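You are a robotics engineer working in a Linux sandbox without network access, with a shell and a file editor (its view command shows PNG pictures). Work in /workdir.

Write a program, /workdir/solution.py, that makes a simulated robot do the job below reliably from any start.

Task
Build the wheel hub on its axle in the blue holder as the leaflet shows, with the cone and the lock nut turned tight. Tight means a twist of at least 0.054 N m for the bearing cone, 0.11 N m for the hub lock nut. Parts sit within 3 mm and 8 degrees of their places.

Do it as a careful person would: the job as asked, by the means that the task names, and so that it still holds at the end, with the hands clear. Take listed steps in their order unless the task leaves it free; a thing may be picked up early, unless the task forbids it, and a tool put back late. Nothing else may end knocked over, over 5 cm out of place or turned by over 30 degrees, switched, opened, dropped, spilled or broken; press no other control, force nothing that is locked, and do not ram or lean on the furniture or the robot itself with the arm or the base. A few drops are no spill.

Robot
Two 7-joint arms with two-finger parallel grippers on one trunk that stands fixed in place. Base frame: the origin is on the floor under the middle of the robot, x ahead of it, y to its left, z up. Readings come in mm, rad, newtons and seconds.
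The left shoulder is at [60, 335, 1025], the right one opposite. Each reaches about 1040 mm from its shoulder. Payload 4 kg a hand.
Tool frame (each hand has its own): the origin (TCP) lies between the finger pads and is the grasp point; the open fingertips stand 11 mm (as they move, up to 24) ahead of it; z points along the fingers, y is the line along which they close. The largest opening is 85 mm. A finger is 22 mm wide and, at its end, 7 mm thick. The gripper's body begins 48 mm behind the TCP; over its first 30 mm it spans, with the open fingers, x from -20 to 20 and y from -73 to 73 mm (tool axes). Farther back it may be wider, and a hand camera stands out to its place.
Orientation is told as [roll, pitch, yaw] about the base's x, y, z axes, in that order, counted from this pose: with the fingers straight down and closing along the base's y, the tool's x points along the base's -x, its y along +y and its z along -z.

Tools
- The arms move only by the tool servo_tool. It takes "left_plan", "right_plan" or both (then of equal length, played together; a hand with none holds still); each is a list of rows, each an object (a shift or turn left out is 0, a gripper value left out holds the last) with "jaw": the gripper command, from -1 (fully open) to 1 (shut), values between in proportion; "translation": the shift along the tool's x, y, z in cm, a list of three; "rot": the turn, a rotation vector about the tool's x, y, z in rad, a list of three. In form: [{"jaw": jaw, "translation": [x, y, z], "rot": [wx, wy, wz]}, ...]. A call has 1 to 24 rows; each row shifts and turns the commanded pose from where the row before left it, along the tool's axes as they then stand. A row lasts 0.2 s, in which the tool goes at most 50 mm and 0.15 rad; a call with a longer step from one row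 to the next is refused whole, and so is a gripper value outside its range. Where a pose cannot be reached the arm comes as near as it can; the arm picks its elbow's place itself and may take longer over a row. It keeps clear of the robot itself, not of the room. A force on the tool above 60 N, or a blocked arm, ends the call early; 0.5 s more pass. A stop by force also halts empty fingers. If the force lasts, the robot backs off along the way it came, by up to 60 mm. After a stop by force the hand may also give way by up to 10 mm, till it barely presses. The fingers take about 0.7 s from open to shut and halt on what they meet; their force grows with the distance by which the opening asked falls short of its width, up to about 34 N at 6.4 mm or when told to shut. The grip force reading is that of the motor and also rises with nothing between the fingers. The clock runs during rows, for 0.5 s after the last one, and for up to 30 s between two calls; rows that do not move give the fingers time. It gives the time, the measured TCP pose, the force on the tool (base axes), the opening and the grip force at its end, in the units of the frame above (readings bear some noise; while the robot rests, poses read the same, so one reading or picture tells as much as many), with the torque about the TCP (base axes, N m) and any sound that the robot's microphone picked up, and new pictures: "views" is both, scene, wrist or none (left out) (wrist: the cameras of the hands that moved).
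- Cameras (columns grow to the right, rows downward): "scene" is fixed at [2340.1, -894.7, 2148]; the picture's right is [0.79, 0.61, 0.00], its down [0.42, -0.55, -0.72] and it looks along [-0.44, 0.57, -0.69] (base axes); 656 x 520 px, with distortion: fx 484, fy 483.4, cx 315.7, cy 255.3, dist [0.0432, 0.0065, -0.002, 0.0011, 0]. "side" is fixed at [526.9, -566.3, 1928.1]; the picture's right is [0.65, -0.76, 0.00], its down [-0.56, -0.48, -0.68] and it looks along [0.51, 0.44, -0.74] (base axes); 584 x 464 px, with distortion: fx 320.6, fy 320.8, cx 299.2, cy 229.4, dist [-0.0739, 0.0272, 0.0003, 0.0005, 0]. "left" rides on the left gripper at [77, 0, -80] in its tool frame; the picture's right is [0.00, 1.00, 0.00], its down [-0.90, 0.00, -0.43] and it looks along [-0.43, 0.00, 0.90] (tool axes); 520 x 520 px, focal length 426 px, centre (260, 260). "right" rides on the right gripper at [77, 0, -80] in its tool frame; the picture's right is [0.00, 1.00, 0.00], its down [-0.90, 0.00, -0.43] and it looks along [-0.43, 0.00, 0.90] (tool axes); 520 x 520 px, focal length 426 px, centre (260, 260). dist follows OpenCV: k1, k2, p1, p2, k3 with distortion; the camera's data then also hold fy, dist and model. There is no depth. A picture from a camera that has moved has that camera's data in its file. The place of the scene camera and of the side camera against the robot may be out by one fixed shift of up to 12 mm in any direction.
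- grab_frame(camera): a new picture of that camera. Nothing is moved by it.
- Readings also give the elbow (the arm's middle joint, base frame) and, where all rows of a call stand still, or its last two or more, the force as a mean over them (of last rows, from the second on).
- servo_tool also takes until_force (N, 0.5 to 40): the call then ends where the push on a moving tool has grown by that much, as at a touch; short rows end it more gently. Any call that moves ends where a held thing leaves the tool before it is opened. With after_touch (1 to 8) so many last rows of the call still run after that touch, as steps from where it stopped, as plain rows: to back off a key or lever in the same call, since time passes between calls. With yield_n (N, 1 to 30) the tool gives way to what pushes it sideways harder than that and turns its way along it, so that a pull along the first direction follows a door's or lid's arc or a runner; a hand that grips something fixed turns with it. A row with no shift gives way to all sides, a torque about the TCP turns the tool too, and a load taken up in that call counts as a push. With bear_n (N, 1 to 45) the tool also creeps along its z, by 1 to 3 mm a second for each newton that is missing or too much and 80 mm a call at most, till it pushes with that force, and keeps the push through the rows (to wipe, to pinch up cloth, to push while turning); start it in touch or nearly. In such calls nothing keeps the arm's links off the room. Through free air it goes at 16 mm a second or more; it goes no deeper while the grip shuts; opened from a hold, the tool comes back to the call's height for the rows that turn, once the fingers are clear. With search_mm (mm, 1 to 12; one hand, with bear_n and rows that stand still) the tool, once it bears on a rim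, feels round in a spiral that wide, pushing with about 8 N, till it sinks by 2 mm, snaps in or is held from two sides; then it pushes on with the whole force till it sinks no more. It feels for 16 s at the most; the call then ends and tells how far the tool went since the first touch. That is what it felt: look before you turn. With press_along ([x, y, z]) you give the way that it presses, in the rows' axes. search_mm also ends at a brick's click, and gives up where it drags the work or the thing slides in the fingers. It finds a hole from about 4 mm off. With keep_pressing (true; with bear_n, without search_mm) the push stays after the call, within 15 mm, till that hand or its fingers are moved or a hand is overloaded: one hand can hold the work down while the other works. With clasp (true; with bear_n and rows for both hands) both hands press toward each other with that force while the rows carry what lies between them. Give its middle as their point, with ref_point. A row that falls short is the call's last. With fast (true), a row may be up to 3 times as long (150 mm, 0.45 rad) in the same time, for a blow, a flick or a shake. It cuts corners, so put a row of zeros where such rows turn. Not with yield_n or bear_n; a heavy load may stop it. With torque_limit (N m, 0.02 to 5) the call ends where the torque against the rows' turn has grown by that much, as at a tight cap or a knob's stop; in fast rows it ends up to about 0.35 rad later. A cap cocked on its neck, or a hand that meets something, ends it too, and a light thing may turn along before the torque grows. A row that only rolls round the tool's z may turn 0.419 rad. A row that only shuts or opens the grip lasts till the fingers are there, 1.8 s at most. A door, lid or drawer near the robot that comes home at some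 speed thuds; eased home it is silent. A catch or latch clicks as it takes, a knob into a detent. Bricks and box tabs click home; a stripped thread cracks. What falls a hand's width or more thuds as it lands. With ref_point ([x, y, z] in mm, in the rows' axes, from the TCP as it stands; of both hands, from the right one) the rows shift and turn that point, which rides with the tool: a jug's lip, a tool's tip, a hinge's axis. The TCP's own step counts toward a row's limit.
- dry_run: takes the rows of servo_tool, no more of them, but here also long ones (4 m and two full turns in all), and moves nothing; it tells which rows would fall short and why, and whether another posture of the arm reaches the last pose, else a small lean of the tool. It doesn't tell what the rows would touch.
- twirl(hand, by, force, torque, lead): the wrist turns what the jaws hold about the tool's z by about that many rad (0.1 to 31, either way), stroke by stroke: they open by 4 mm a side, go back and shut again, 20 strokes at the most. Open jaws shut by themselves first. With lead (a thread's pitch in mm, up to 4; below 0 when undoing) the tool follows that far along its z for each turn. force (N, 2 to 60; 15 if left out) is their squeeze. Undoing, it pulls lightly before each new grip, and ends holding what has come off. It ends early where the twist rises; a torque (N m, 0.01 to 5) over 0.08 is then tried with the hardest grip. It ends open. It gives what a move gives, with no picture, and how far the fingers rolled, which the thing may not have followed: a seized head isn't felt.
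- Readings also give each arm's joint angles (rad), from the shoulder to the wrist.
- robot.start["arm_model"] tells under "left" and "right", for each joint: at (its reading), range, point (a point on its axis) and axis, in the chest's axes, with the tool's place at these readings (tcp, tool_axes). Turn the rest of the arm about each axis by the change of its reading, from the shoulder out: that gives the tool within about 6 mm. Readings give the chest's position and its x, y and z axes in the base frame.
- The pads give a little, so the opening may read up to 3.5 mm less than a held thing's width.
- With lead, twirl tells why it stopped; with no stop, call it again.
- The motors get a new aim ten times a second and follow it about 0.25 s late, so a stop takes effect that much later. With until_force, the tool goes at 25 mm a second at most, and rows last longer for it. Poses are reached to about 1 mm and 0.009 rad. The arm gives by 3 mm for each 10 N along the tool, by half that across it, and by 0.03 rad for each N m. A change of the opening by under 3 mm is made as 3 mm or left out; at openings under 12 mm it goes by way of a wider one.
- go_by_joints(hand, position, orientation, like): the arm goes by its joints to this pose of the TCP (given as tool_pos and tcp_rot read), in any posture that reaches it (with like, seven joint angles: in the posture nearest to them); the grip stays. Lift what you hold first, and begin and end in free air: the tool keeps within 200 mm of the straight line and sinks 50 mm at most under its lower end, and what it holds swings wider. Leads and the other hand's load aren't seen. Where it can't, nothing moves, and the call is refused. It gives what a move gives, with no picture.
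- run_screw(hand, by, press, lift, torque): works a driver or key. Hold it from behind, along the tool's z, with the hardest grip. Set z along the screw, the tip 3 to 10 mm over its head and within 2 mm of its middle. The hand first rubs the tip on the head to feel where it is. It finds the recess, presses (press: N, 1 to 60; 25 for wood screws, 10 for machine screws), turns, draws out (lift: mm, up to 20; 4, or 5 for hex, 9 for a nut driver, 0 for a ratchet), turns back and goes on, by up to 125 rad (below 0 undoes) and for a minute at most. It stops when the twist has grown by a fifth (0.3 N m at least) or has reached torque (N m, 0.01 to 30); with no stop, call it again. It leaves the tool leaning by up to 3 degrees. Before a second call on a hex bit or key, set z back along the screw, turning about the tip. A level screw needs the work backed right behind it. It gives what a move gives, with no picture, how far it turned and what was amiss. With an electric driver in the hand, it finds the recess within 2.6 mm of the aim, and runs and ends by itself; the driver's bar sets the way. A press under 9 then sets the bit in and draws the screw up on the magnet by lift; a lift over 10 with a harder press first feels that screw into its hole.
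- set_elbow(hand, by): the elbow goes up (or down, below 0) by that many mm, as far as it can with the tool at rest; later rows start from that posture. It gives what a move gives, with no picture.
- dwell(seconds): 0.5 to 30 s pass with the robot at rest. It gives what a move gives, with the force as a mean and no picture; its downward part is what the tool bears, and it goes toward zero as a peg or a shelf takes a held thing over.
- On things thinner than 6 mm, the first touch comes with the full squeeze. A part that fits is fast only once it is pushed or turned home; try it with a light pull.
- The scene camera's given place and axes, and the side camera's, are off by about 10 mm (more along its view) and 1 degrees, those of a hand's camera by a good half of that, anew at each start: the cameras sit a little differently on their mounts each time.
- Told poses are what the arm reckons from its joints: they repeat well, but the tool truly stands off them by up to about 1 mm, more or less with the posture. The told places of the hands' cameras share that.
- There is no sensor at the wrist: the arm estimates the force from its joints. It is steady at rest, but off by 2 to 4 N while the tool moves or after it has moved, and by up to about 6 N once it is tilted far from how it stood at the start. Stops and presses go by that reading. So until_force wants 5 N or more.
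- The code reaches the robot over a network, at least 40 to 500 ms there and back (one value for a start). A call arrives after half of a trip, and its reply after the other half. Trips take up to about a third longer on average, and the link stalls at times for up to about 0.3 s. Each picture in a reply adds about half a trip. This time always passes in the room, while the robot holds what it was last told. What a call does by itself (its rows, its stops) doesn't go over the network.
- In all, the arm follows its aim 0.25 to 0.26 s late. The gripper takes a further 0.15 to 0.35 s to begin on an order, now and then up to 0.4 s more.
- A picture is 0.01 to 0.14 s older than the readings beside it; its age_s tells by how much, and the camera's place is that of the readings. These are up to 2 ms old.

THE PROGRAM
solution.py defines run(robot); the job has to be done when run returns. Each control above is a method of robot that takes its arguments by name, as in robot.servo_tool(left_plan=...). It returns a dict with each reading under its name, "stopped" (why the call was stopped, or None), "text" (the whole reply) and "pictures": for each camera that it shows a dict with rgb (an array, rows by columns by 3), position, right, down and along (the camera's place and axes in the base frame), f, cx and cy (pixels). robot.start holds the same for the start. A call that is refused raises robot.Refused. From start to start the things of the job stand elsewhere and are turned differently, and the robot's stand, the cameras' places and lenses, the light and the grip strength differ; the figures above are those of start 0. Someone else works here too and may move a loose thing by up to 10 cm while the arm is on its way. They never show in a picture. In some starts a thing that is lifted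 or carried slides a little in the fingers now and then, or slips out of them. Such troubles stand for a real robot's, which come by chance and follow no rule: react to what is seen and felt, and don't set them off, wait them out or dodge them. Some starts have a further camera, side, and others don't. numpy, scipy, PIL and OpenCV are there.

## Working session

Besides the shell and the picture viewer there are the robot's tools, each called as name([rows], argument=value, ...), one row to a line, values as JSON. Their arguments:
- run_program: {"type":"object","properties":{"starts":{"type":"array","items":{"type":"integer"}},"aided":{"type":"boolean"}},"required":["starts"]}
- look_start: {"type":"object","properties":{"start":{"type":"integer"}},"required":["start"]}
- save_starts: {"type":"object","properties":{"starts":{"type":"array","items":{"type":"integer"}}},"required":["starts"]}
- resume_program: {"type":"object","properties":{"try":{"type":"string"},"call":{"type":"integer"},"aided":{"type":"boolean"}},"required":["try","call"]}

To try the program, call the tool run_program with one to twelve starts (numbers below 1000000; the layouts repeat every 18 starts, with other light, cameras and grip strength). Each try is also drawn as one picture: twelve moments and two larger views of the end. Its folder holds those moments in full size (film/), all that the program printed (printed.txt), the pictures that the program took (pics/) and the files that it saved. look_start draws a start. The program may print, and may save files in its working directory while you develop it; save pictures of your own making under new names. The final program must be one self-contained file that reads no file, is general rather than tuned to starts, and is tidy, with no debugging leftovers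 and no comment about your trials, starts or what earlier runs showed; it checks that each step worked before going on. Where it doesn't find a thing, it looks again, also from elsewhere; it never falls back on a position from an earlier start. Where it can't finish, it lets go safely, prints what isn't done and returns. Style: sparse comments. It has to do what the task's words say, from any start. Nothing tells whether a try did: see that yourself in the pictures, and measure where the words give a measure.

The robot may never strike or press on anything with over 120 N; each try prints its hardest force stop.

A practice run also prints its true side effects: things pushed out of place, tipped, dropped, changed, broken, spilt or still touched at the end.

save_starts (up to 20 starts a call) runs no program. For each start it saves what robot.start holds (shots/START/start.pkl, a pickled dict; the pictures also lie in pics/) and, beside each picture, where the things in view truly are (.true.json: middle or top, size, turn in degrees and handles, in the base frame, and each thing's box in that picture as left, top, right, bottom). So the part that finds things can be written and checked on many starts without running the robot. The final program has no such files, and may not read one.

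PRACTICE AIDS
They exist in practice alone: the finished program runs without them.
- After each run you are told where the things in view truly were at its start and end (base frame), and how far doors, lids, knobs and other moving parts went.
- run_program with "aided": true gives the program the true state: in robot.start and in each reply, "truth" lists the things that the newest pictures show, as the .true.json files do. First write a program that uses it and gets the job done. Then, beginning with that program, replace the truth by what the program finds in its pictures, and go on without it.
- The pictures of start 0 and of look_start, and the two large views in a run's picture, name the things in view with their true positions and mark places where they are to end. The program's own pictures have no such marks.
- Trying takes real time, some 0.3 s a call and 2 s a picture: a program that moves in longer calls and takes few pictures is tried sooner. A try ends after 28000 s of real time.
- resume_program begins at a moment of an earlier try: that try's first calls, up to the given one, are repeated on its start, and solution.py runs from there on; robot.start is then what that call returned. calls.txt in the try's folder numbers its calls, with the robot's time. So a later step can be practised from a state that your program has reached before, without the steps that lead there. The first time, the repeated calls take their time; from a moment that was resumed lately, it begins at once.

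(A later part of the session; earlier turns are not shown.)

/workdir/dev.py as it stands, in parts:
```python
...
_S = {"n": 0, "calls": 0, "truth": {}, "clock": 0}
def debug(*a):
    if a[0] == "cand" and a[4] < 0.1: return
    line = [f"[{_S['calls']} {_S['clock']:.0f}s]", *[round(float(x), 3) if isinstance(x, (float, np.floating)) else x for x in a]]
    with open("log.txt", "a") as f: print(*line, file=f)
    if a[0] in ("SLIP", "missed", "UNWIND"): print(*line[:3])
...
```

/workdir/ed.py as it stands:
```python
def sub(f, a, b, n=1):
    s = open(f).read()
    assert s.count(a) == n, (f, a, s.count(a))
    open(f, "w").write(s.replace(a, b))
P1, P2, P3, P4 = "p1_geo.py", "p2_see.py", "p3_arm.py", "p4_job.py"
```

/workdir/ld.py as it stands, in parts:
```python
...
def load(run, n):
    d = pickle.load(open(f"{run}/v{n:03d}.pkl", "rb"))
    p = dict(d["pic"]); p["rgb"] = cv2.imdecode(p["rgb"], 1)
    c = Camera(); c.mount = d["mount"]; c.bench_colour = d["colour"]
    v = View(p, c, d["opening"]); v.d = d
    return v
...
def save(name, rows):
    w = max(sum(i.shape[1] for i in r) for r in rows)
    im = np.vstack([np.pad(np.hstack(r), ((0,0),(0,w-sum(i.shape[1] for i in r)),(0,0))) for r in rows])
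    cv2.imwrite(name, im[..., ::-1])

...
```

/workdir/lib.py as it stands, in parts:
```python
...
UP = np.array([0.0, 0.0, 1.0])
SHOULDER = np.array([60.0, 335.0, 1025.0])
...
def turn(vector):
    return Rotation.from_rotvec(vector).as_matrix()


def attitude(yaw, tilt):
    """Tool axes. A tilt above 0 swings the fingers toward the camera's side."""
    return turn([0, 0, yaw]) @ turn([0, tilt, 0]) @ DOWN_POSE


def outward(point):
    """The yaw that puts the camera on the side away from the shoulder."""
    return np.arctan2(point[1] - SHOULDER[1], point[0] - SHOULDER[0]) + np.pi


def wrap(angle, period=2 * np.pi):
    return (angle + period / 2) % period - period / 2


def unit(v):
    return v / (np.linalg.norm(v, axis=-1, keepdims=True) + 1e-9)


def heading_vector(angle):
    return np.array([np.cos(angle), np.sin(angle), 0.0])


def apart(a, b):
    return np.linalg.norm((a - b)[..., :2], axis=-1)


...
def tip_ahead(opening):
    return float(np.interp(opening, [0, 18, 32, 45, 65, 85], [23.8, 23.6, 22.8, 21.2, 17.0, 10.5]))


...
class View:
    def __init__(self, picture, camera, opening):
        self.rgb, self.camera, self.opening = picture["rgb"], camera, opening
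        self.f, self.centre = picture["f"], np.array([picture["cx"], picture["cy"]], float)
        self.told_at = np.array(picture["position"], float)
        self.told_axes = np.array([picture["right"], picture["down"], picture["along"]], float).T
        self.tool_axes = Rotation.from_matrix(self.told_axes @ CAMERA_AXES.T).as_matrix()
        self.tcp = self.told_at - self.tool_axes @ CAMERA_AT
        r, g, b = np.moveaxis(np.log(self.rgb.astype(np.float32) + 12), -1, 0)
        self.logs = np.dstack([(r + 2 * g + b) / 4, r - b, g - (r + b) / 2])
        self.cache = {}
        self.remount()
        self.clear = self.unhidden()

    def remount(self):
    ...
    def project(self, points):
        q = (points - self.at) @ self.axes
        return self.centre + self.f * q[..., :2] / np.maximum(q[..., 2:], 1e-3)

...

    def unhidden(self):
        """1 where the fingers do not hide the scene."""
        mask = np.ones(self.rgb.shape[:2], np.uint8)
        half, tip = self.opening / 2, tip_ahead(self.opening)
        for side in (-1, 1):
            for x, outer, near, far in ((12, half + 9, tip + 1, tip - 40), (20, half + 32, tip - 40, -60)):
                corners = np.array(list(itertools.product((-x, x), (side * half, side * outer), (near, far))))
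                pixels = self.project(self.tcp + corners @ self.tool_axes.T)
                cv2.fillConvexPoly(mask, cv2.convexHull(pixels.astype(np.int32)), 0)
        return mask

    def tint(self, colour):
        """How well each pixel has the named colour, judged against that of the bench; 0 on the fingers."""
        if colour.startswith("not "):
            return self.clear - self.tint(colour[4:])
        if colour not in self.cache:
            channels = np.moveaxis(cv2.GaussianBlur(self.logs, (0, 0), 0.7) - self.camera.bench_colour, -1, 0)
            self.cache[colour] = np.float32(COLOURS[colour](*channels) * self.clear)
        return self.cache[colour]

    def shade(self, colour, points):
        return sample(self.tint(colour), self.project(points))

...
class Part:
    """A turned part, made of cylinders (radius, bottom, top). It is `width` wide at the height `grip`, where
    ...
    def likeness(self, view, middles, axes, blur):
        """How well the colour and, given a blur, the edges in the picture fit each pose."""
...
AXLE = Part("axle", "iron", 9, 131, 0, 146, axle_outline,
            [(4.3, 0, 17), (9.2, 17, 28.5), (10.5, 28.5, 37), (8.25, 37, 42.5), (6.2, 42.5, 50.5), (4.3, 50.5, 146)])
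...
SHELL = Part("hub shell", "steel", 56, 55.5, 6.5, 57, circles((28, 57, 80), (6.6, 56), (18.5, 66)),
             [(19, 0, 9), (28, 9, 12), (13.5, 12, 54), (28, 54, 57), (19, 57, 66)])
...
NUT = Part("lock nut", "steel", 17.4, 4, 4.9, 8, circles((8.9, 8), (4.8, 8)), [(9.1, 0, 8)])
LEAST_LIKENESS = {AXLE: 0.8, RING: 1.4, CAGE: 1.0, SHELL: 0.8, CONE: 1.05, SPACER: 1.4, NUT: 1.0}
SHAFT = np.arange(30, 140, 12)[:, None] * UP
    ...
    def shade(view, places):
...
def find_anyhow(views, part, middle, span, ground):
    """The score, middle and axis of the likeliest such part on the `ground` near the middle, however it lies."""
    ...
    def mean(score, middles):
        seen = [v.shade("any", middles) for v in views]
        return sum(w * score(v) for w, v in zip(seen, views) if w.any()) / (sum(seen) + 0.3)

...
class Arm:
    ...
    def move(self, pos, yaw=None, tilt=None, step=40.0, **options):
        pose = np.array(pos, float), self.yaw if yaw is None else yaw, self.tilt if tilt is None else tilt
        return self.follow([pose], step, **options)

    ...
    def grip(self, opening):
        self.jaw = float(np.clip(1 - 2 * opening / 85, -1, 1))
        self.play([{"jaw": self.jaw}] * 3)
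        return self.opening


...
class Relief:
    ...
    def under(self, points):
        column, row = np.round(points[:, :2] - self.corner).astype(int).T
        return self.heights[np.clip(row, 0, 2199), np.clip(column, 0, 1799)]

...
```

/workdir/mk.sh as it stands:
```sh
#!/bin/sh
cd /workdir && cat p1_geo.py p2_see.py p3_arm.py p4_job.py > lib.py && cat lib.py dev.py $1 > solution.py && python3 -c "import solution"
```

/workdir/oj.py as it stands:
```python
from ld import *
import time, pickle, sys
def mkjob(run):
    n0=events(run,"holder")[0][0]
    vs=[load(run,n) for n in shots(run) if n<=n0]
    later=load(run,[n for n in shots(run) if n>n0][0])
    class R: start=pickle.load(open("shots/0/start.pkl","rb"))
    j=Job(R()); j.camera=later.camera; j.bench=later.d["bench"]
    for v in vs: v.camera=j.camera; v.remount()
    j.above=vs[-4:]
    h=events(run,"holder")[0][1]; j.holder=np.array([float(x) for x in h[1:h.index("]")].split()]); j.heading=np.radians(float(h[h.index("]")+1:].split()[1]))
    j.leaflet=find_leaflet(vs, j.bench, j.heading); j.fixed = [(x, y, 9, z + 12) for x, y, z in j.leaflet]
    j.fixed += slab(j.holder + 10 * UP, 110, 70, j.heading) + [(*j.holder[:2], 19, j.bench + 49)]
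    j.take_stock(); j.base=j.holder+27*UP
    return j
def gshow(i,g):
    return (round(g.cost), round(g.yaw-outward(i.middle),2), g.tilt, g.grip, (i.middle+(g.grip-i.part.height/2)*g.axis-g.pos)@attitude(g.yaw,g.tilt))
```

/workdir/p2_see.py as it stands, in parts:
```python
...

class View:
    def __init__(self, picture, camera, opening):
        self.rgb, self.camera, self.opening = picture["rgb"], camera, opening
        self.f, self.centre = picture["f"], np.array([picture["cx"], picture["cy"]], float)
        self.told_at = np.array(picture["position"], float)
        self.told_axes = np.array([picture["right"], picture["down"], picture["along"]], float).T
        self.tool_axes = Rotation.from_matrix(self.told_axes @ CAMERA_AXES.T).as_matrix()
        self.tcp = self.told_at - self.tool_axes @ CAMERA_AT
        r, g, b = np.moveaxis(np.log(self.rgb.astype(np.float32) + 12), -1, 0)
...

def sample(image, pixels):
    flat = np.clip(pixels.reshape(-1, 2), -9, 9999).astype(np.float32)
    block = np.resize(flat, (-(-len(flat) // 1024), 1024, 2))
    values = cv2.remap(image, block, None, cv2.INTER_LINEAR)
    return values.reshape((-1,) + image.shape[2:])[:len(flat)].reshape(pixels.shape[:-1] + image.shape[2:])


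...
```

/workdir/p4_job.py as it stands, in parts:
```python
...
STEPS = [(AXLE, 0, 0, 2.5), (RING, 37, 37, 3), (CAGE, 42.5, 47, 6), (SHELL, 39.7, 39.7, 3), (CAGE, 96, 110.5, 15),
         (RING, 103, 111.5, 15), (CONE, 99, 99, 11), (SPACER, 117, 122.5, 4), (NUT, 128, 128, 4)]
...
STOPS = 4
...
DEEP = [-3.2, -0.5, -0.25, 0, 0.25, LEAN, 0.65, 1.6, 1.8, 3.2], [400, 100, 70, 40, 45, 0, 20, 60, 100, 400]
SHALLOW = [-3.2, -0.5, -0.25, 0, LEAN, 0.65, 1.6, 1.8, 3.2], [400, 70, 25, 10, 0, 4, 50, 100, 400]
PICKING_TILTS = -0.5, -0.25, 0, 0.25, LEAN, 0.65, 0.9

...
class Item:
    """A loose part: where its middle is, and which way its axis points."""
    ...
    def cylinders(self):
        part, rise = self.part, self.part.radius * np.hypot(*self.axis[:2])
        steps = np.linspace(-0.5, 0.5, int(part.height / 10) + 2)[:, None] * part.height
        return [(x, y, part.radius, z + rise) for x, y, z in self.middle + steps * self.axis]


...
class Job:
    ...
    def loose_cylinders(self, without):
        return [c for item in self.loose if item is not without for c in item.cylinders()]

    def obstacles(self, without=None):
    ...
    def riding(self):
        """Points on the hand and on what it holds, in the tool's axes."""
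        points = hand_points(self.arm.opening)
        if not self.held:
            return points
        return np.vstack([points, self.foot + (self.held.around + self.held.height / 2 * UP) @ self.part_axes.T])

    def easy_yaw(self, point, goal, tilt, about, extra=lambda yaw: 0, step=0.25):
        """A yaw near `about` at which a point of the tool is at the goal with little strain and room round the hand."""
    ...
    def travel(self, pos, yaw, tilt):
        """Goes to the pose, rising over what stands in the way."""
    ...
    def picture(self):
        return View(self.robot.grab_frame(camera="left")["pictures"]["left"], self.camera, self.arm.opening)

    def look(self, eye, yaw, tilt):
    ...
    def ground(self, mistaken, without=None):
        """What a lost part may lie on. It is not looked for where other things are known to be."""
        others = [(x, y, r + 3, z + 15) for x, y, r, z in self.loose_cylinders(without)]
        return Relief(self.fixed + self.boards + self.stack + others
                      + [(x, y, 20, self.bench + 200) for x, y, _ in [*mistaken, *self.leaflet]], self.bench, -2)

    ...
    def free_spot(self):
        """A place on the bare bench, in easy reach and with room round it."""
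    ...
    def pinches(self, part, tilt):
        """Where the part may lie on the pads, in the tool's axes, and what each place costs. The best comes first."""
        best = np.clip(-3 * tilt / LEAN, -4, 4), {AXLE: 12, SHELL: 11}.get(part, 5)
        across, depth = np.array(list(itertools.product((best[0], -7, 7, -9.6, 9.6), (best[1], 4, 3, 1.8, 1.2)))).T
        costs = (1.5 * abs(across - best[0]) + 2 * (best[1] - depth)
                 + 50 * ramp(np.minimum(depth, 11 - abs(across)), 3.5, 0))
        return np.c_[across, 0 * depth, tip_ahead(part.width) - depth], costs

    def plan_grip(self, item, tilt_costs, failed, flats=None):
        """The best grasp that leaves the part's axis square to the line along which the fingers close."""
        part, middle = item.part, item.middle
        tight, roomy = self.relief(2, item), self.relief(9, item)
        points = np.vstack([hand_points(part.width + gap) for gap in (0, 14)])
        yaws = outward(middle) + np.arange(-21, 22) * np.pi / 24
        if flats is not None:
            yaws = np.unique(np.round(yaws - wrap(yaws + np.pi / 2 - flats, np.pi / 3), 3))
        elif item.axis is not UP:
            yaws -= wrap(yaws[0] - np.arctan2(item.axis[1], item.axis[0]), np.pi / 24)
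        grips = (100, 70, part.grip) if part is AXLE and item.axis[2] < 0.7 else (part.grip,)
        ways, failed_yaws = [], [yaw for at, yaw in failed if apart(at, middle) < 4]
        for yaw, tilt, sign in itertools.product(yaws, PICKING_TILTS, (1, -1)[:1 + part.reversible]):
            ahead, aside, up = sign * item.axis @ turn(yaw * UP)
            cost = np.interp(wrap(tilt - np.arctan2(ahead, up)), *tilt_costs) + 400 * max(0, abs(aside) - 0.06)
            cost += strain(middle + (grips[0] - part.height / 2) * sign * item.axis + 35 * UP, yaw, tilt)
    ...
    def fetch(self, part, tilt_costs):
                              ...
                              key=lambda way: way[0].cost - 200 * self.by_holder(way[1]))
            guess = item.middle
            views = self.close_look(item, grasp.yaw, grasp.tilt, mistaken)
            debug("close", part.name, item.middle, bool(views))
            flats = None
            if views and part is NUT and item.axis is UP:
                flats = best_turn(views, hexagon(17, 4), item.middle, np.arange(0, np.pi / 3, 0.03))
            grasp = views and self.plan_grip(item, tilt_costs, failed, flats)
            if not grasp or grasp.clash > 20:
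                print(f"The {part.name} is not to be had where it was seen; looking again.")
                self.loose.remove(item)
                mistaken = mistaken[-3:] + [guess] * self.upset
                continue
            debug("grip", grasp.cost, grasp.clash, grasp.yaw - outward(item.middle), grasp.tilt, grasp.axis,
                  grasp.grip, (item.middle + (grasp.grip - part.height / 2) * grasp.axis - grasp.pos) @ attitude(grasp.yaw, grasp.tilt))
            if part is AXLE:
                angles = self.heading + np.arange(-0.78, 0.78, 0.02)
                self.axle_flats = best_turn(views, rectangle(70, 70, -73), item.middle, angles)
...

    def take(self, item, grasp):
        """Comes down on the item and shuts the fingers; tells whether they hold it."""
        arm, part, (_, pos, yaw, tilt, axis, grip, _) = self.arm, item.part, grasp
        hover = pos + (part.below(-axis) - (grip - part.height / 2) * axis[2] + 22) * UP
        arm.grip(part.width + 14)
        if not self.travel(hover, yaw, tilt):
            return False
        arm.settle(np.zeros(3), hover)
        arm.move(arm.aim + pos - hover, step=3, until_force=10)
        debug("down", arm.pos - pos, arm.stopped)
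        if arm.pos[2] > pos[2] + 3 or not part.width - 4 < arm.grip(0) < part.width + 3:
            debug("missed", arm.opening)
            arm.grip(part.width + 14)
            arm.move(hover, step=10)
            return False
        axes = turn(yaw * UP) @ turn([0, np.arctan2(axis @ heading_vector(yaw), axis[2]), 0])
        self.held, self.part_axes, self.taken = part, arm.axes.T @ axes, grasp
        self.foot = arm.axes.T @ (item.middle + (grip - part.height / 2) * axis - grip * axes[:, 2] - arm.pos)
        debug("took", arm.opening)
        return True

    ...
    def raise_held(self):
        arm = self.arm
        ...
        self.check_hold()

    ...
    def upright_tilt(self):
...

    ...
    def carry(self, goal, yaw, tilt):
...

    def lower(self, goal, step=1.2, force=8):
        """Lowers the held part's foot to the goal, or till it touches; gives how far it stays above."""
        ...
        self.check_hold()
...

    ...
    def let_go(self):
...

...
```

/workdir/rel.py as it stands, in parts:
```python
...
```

View /workdir/v/t38.png

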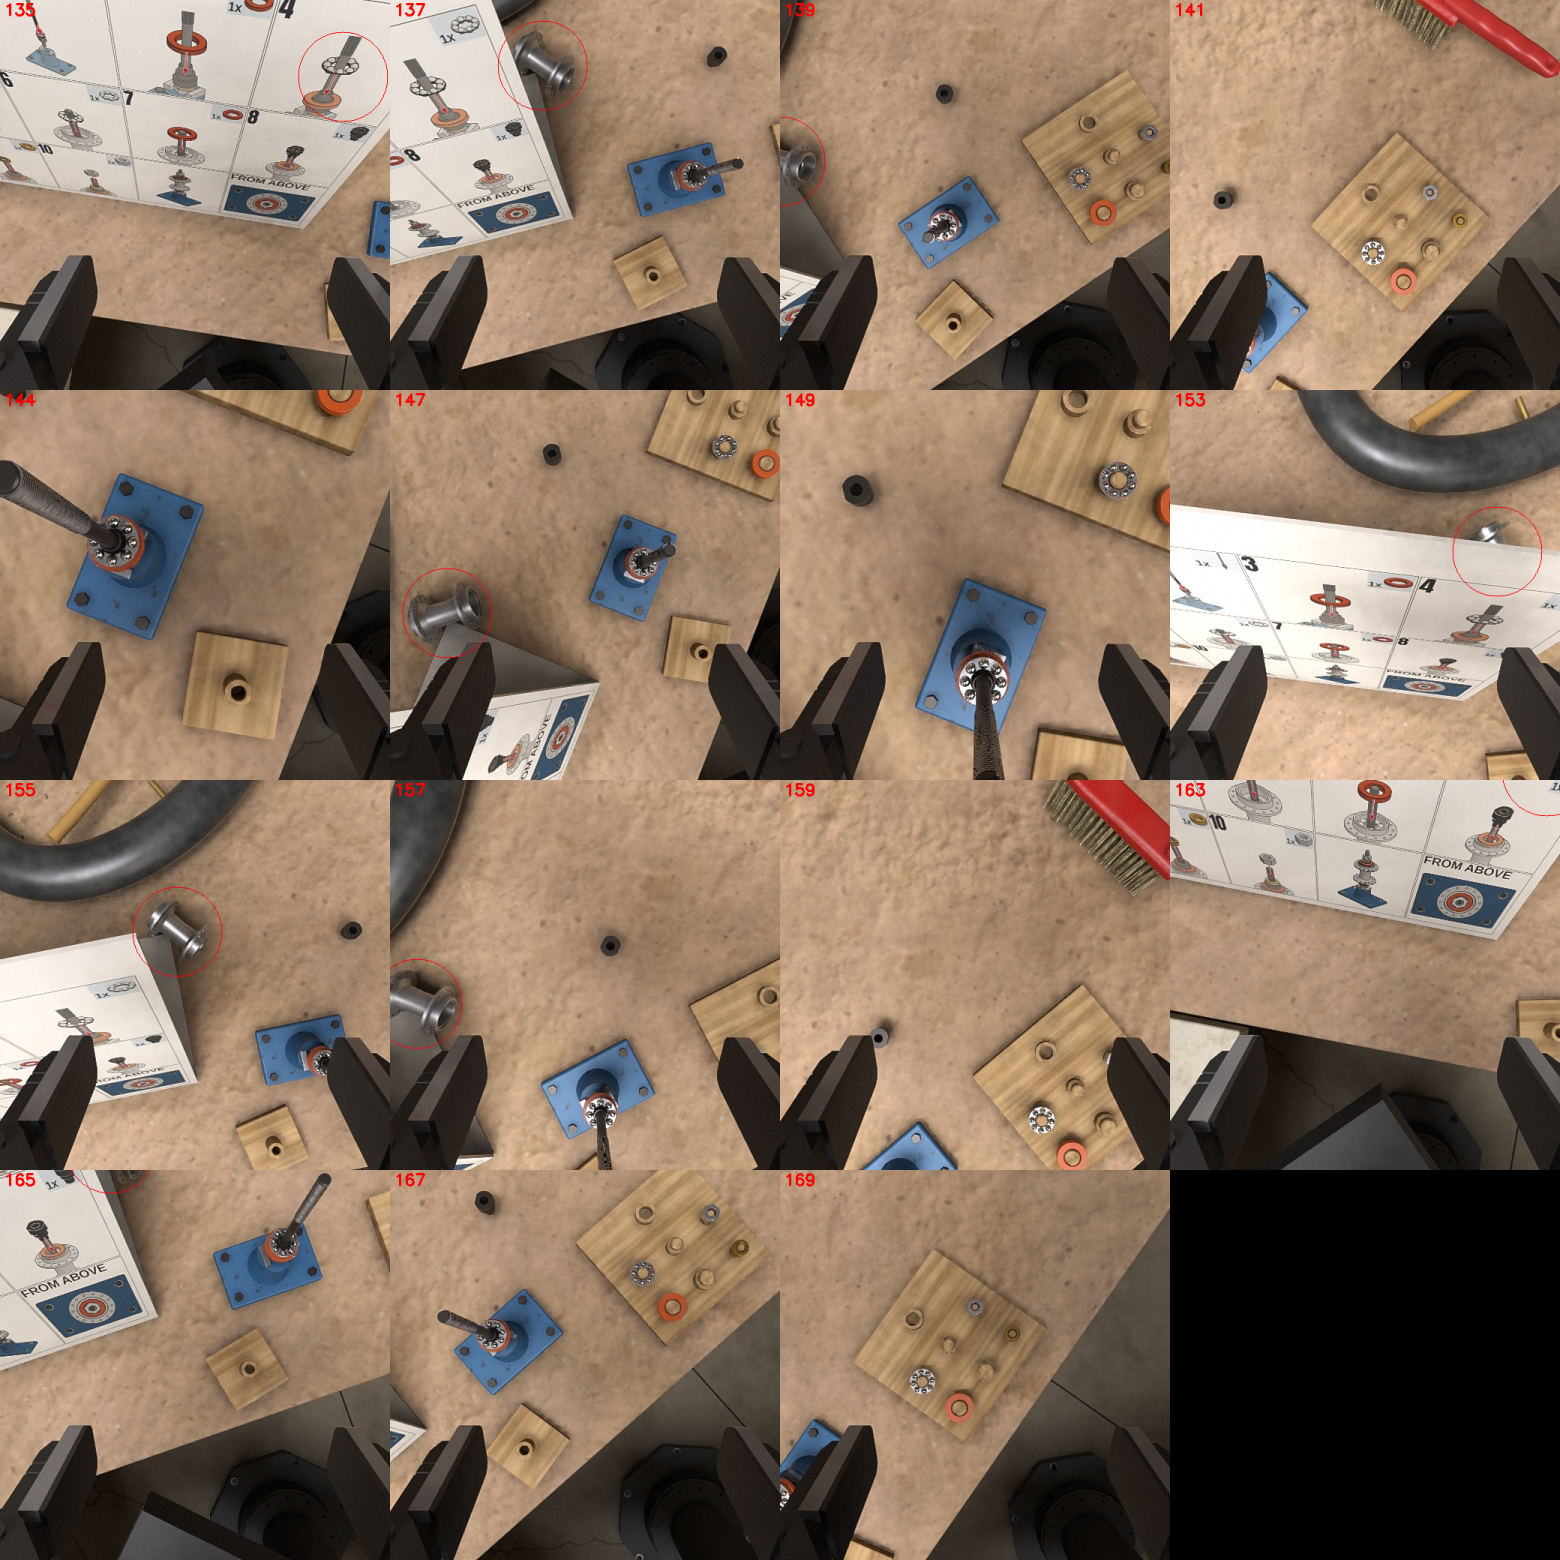

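```bash
cd /workdir
cat > e8.py <<'E'
from ed import *
sub(P2, '''        self.clear = self.unhidden()
''', '''        self.clear = np.ones(self.rgb.shape[:2], np.uint8)
        half, tip = opening / 2, tip_ahead(opening)
        for side in (-1, 1):
            for x, outer, near, far in ((12, half + 9, tip + 1, tip - 40), (20, half + 32, tip - 40, -60)):
                corners = np.array(list(itertools.product((-x, x), (side * half, side * outer), (near, far))))
                self.hide(self.tcp + corners @ self.tool_axes.T)
''')
s=open(P2).read()
a=s.index("    def unhidden(self):"); b=s.index("    def tint(self")
s=s[:a]+'''    def hide(self, points):
        """Takes no account of the part of the picture that a body with these points covers, such as a finger."""
        ahead = points[(points - self.at) @ self.axes[:, 2] > 20]
        if len(ahead):
            cv2.fillConvexPoly(self.clear, cv2.convexHull(self.project(ahead).astype(np.int32)), 0)

'''+s[b:]
open(P2,'w').write(s)
sub(P2, "judged against that of the bench; 0 on the fingers.", "judged against that of the bench; 0 where it is hidden.")
sub(P2, '''LEAST_LIKENESS =''', '''# The shell on its side, as a block that the fingers take by its two ends.
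LYING_SHELL = Part("hub shell", "steel", 66, 28, 0, 56, None, [(38, 0, 56)])
LEAST_LIKENESS =''')
sub(P4, '''        return View(self.robot.grab_frame(camera="left")["pictures"]["left"], self.camera, self.arm.opening)
''', '''        view = View(self.robot.grab_frame(camera="left")["pictures"]["left"], self.camera, self.arm.opening)
        if self.upset:
            view.hide(self.leaflet)
        return view
''')
sub(P4, '''PICKING_TILTS =''', '''ANY_TILT = [-2, -1, 1, 2], [400, 0, 0, 400]
PICKING_TILTS =''')
sub(P4, '''        return [c for item in self.loose if item is not without for c in item.cylinders()]
''', '''        others = [item for item in self.loose if not without or apart(item.middle, without.middle) > 3]
        return [c for item in others for c in item.cylinders()]
''')
sub(P4, "{AXLE: 12, SHELL: 11}.get(part, 5)", "{AXLE: 12, SHELL: 11, LYING_SHELL: 20}.get(part, 5)")
sub(P4, "wrap(yaws + np.pi / 2 - flats, np.pi / 3), 3))", "wrap(yaws + np.pi / 2 - flats, np.pi / (3 if part is NUT else 1)), 3))")
sub(P4, '''            if not grasp or grasp.clash > 20:
''', '''            if grasp and part is SHELL and abs(item.axis[2]) < 0.3 and self.draw_near(item, grasp.cost, failed):
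                continue
            if not grasp or grasp.clash > 20:
''')
sub(P4, '''    def take(self, item, grasp):
''', '''    def draw_near(self, item, cost, failed):
        """Moves the lying shell to a free place if its ends are far easier to take; tells whether that was tried."""
        block = Item(LYING_SHELL, item.middle)
        grasp = self.plan_grip(block, ANY_TILT, failed, np.arctan2(item.axis[1], item.axis[0]))
        debug("ends", cost, grasp.cost, grasp.clash, grasp.yaw - outward(item.middle), grasp.tilt)
        if grasp.clash > 5 or grasp.cost + 100 > cost:
            return False
        if self.take(block, grasp):
            self.loose.remove(item)
            self.raise_held()
            spot = self.free_spot()
            self.carry(spot + 20 * UP, self.easy_yaw(self.foot, spot, grasp.tilt, outward(spot)), grasp.tilt)
            self.lower(spot - 7 * UP)
            item.middle, item.axis = spot + SHELL.radius * UP, self.arm.axes[:, 1]
            self.loose.append(item)
            self.let_go()
        failed.append((item.middle, self.arm.yaw))
        return True

    def take(self, item, grasp):
''')
E
python3 e8.py && ./mk.sh && python3 rel.py /tmp/rel.py && cat > t39.py <<'E'
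from oj import *
run="runs/049_start6037"
j=mkjob(run); j.todo=j.todo[3:]; j.stack=[(*j.base[:2],5.5,j.base[2]+146),(*j.base[:2],17,j.base[2]+50)]
j.loose=[i for i in j.loose if i.part not in (AXLE,SHELL)]
for ns in ((135,137,139,141),(153,155,157,159),(163,165,167,169)):
    for hide in (0,1):
        vs=[load(run,n) for n in ns]
        if hide:
            for v in vs: v.hide(j.leaflet)
        print(ns,hide,*find_anyhow(vs,SHELL,j.holder,420,j.ground([])))
it=Item(SHELL,np.array([521,667,778.]),heading_vector(np.radians(85)))
for it in (it,Item(SHELL,np.array([822,-62,778.]),unit(np.array([.39,.92,0]))),Item(SHELL,np.array([700,300,778.]),unit(np.array([.39,.92,0])))):
    g=j.plan_grip(it,DEEP,[]); b=Item(LYING_SHELL,it.middle); e=j.plan_grip(b,ANY_TILT,[],np.arctan2(it.axis[1],it.axis[0]))
    print(gshow(it,g),g.clash,gshow(b,e),e.clash,e.axis)
E
python3 t39.py
```

```text
1371 lines; longest 120
(135, 137, 139, 141) 0 0.7092965841293335 [501.35 446.88 786.2 ] [-0.23  0.1   0.97]
(135, 137, 139, 141) 1 0.7092965841293335 [501.35 446.88 786.2 ] [-0.23  0.1   0.97]
(153, 155, 157, 159) 0 0.3644062280654907 [576.67 321.8  783.03] [0.14 0.05 0.99]
(153, 155, 157, 159) 1 0.3644062280654907 [576.67 321.8  783.03] [0.14 0.05 0.99]
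(163, 165, 167, 169) 0 0.5685994029045105 [500.84 466.87 793.14] [-0.22 -0.15  0.96]
(163, 165, 167, 169) 1 0.566216766834259 [501.11 466.99 792.28] [-0.22 -0.15  0.96]
(267, np.float64(0.34), -0.25, 55.5, array([-7.  ,  0.  , 14.89])) -10.60124515600694 (32, np.float64(-0.71), -0.5, 28, array([-7.  , -0.  , -3.32])) -2.493310649348132 [0. 0. 1.]
(268, np.float64(1.65), -0.5, 55.5, array([ 3.19, -0.  ,  7.89])) -15.277613982774596 (0, np.float64(0.08), 0.65, 28, array([-4.  , -0.  , -3.33])) -8.51664077089788 [0. 0. 1.]
(41, np.float64(-1.92), -0.5, 55.5, array([ 3.19, -0.  ,  7.89])) -5.2729753108995965 (1, np.float64(-0.35), 0.9, 28, array([-4.  ,  0.  , -3.33])) -0.7544951773506909 [0. 0. 1.]
```

```bash
cd /workdir && cat > t40.py <<'E'
from oj import *
run="runs/049_start6037"
j=mkjob(run); j.todo=j.todo[3:]; j.stack=[(*j.base[:2],5.5,j.base[2]+146),(*j.base[:2],17,j.base[2]+50)]
j.loose=[i for i in j.loose if i.part not in (AXLE,SHELL)]
m=np.array([[521,667,779.]]); a=heading_vector(np.radians(85))[None]
g=j.ground([]); print('ground',g.under(m), 'dist to leaflet',apart(j.leaflet,m).min(), j.leaflet.mean(0))
ims=[]
for n in (135,137,139,147,153,155,157):
    v=load(run,n); s0=SHELL.likeness(v,m,a,1.0)
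    v=load(run,n); v.hide(j.leaflet); print(n,v.shade('any',m),s0,SHELL.likeness(v,m,a,1.0))
    im=v.rgb.copy(); im[v.clear==0]//=2; ims.append(im)
save('v/t40.png',[ims[:3],ims[3:6]])
E
python3 t40.py
```

```text
ground [949.33] dist to leaflet 6.749601416280348 [301.46 760.18 874.76]
135 [0.] [-0.12] [-1.13]
137 [1.] [0.78] [0.22]
139 [0.25] [-0.57] [-0.6]
147 [1.] [0.89] [0.72]
153 [1.] [0.2] [-0.18]
155 [1.] [0.99] [0.79]
157 [0.] [0.16] [0.06]
```

View /workdir/v/t40.png

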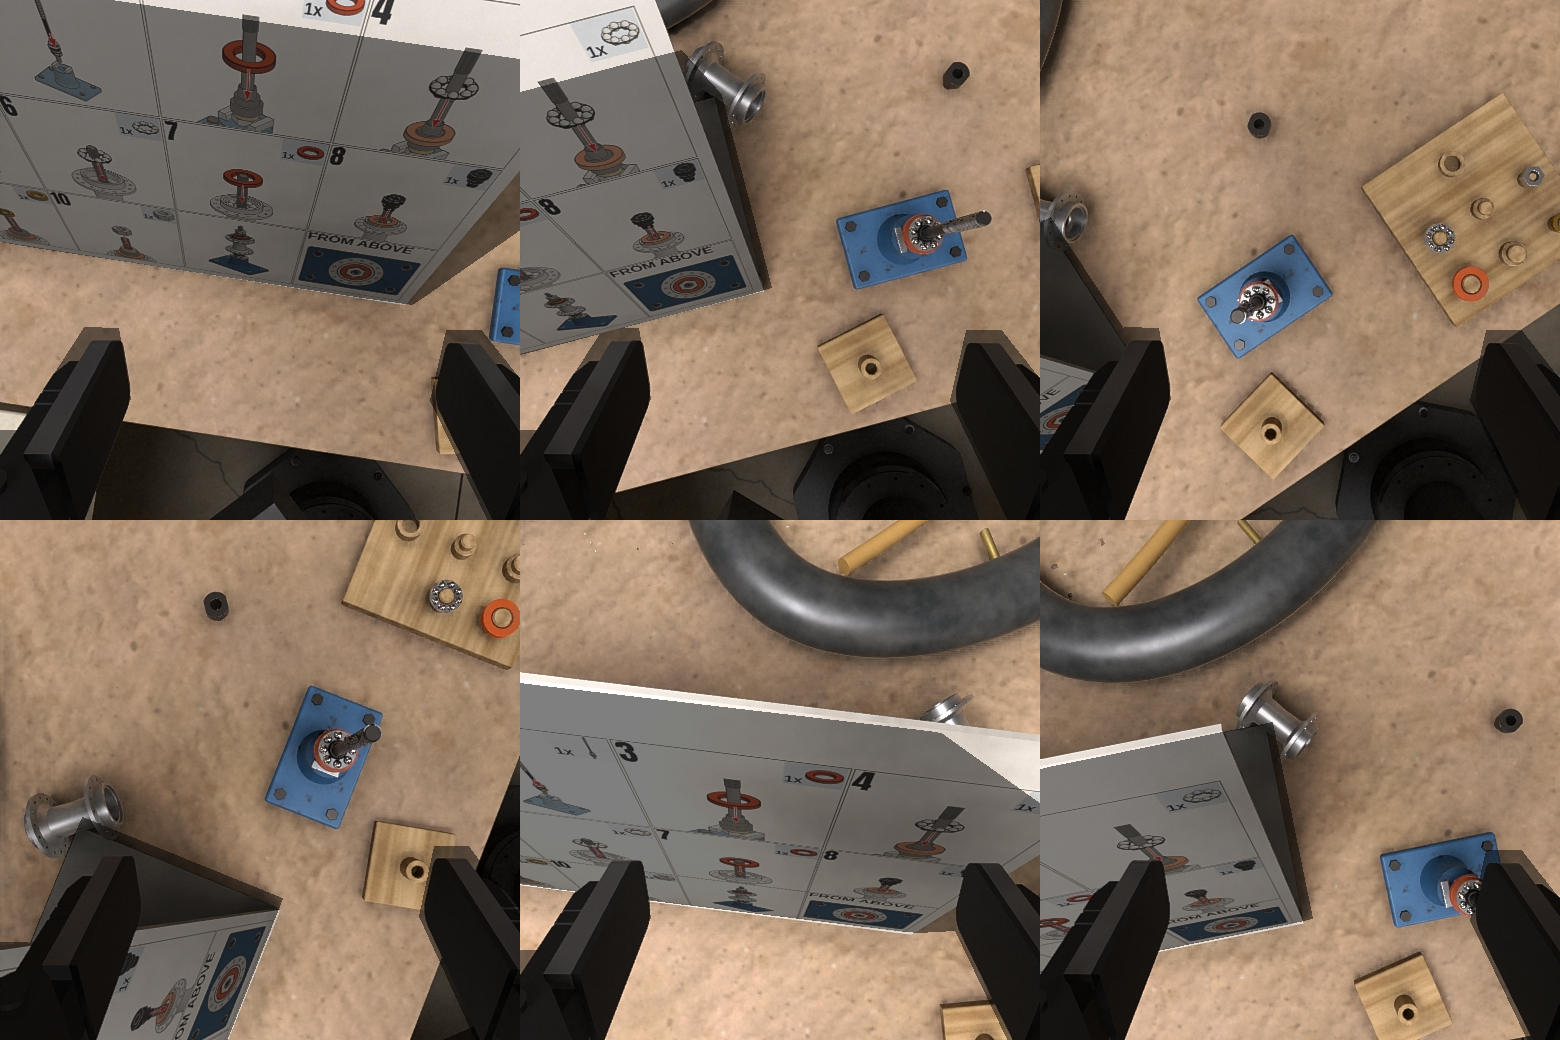

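```bash
cd /workdir && cat > e9.py <<'E'
from ed import *
old=open('old/v43/p2_see.py').read(); s=open(P2).read()
a=old.index("class View:"); b=old.index("def sample(")
s=s[:s.index("class View:")]+old[a:b]+s[s.index("def sample("):]
open(P2,'w').write(s)
sub(P4, '''        view = View(self.robot.grab_frame(camera="left")["pictures"]["left"], self.camera, self.arm.opening)
        if self.upset:
            view.hide(self.leaflet)
        return view
''','''        return View(self.robot.grab_frame(camera="left")["pictures"]["left"], self.camera, self.arm.opening)
''')
E
python3 e9.py && diff old/v43/p2_see.py p2_see.py; cat > x_far.py <<'E'

# test hook: lays the shell down, moves it far out by its ends, then lets the program go on; stops once it is on
STEPS[:] = [STEPS[0], (SHELL, 37, 37, 12)]
_lift, _spot, _near = Job.lift, Job.free_spot, Job.draw_near
def lift(self, item):
    _lift(self, item)
    if item.part is SHELL and "laid" not in _S:
        _S["laid"] = 1
        spot, tilt = self.free_spot(), self.upright_tilt() + 1.1
        middle = self.foot + 33 * self.part_axes[:, 2]
        yaw = self.easy_yaw(middle, spot + 40 * UP, tilt, outward(spot))
        pos = spot - attitude(yaw, tilt) @ middle
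        pos[2] = self.bench - (self.riding() @ attitude(yaw, tilt).T)[:, 2].min() + 2
        self.travel(pos + 20 * UP, yaw, tilt); self.arm.move(pos, step=3, until_force=8)
        self.arm.grip(70); self.robot.dwell(seconds=1.5); self.arm.opening = 0
        raise Slipped
def draw_near(self, item, cost, failed):
    if "far" in _S: return _near(self, item, cost, failed)
    block = Item(LYING_SHELL, item.middle)
    grasp = min((self.plan_grip(block, ANY_TILT, failed, np.arctan2(item.axis[1], item.axis[0])),), key=lambda g: g.cost)
    grasp = self.plan_grip(block, ([-2, 0.6, 0.9, 1, 2], [400, 60, 0, 0, 400]), failed, np.arctan2(item.axis[1], item.axis[0]))
    debug("TEST ends", grasp.cost, grasp.tilt)
    if not self.take(block, grasp): print("test take failed"); return True
    _S["far"] = 1
    self.loose.remove(item); self.raise_held()
    rng = np.random.default_rng(int(abs(self.camera.mount[0]) * 1e6))
    spin = rng.uniform(-0.7, 0.7)
    spot = self.holder + turn(self.heading * UP) @ [rng.uniform(-170, -60), 0, 0]
    spot = SHOULDER + 860 * heading_vector(outward(spot) - np.pi); spot[2] = self.bench
    debug("TEST far", spot, spin)
    self.carry(spot + 20 * UP, outward(spot) + spin, grasp.tilt); self.lower(spot - 7 * UP); self.let_go()
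    return True
Job.lift, Job.draw_near = lift, draw_near
E
./mk.sh x_far.py
```

```text
289a290,299
> def shell_outline(toward):
>     """The edges that an eye near by can see. The bore begins at the bottom of each cup."""
>     rims = (28, 57, 60), (28, 54, 60), (18.7, 66, 40), (19, 57, 20), (6.7, 56, 40)
>     points, tangents = joined(circles(*rims, *[(r, 66 - z, n) for r, z, n in rims]), flanks(toward, (13.5, 17, 49)))
>     x, y, z = np.moveaxis(points + np.arange(0.5, 70, 0.5)[:, None, None] * unit(toward - points), -1, 0)
>     r, z = np.hypot(x, y), np.abs(z - 33)
>     solid = (r < np.select([z < 21.3, z < 23.7, z < 32.7], [13.2, 27.7, 18.7])) & (r > np.where(z < 22.7, 6.8, 15.3))
>     return points[~solid.any(0)], tangents[~solid.any(0)]
> 
> 
303a314,315
> # The shell on its side, as a block that the fingers take by its two ends.
> LYING_SHELL = Part("hub shell", "steel", 66, 28, 0, 56, None, [(38, 0, 56)])
```

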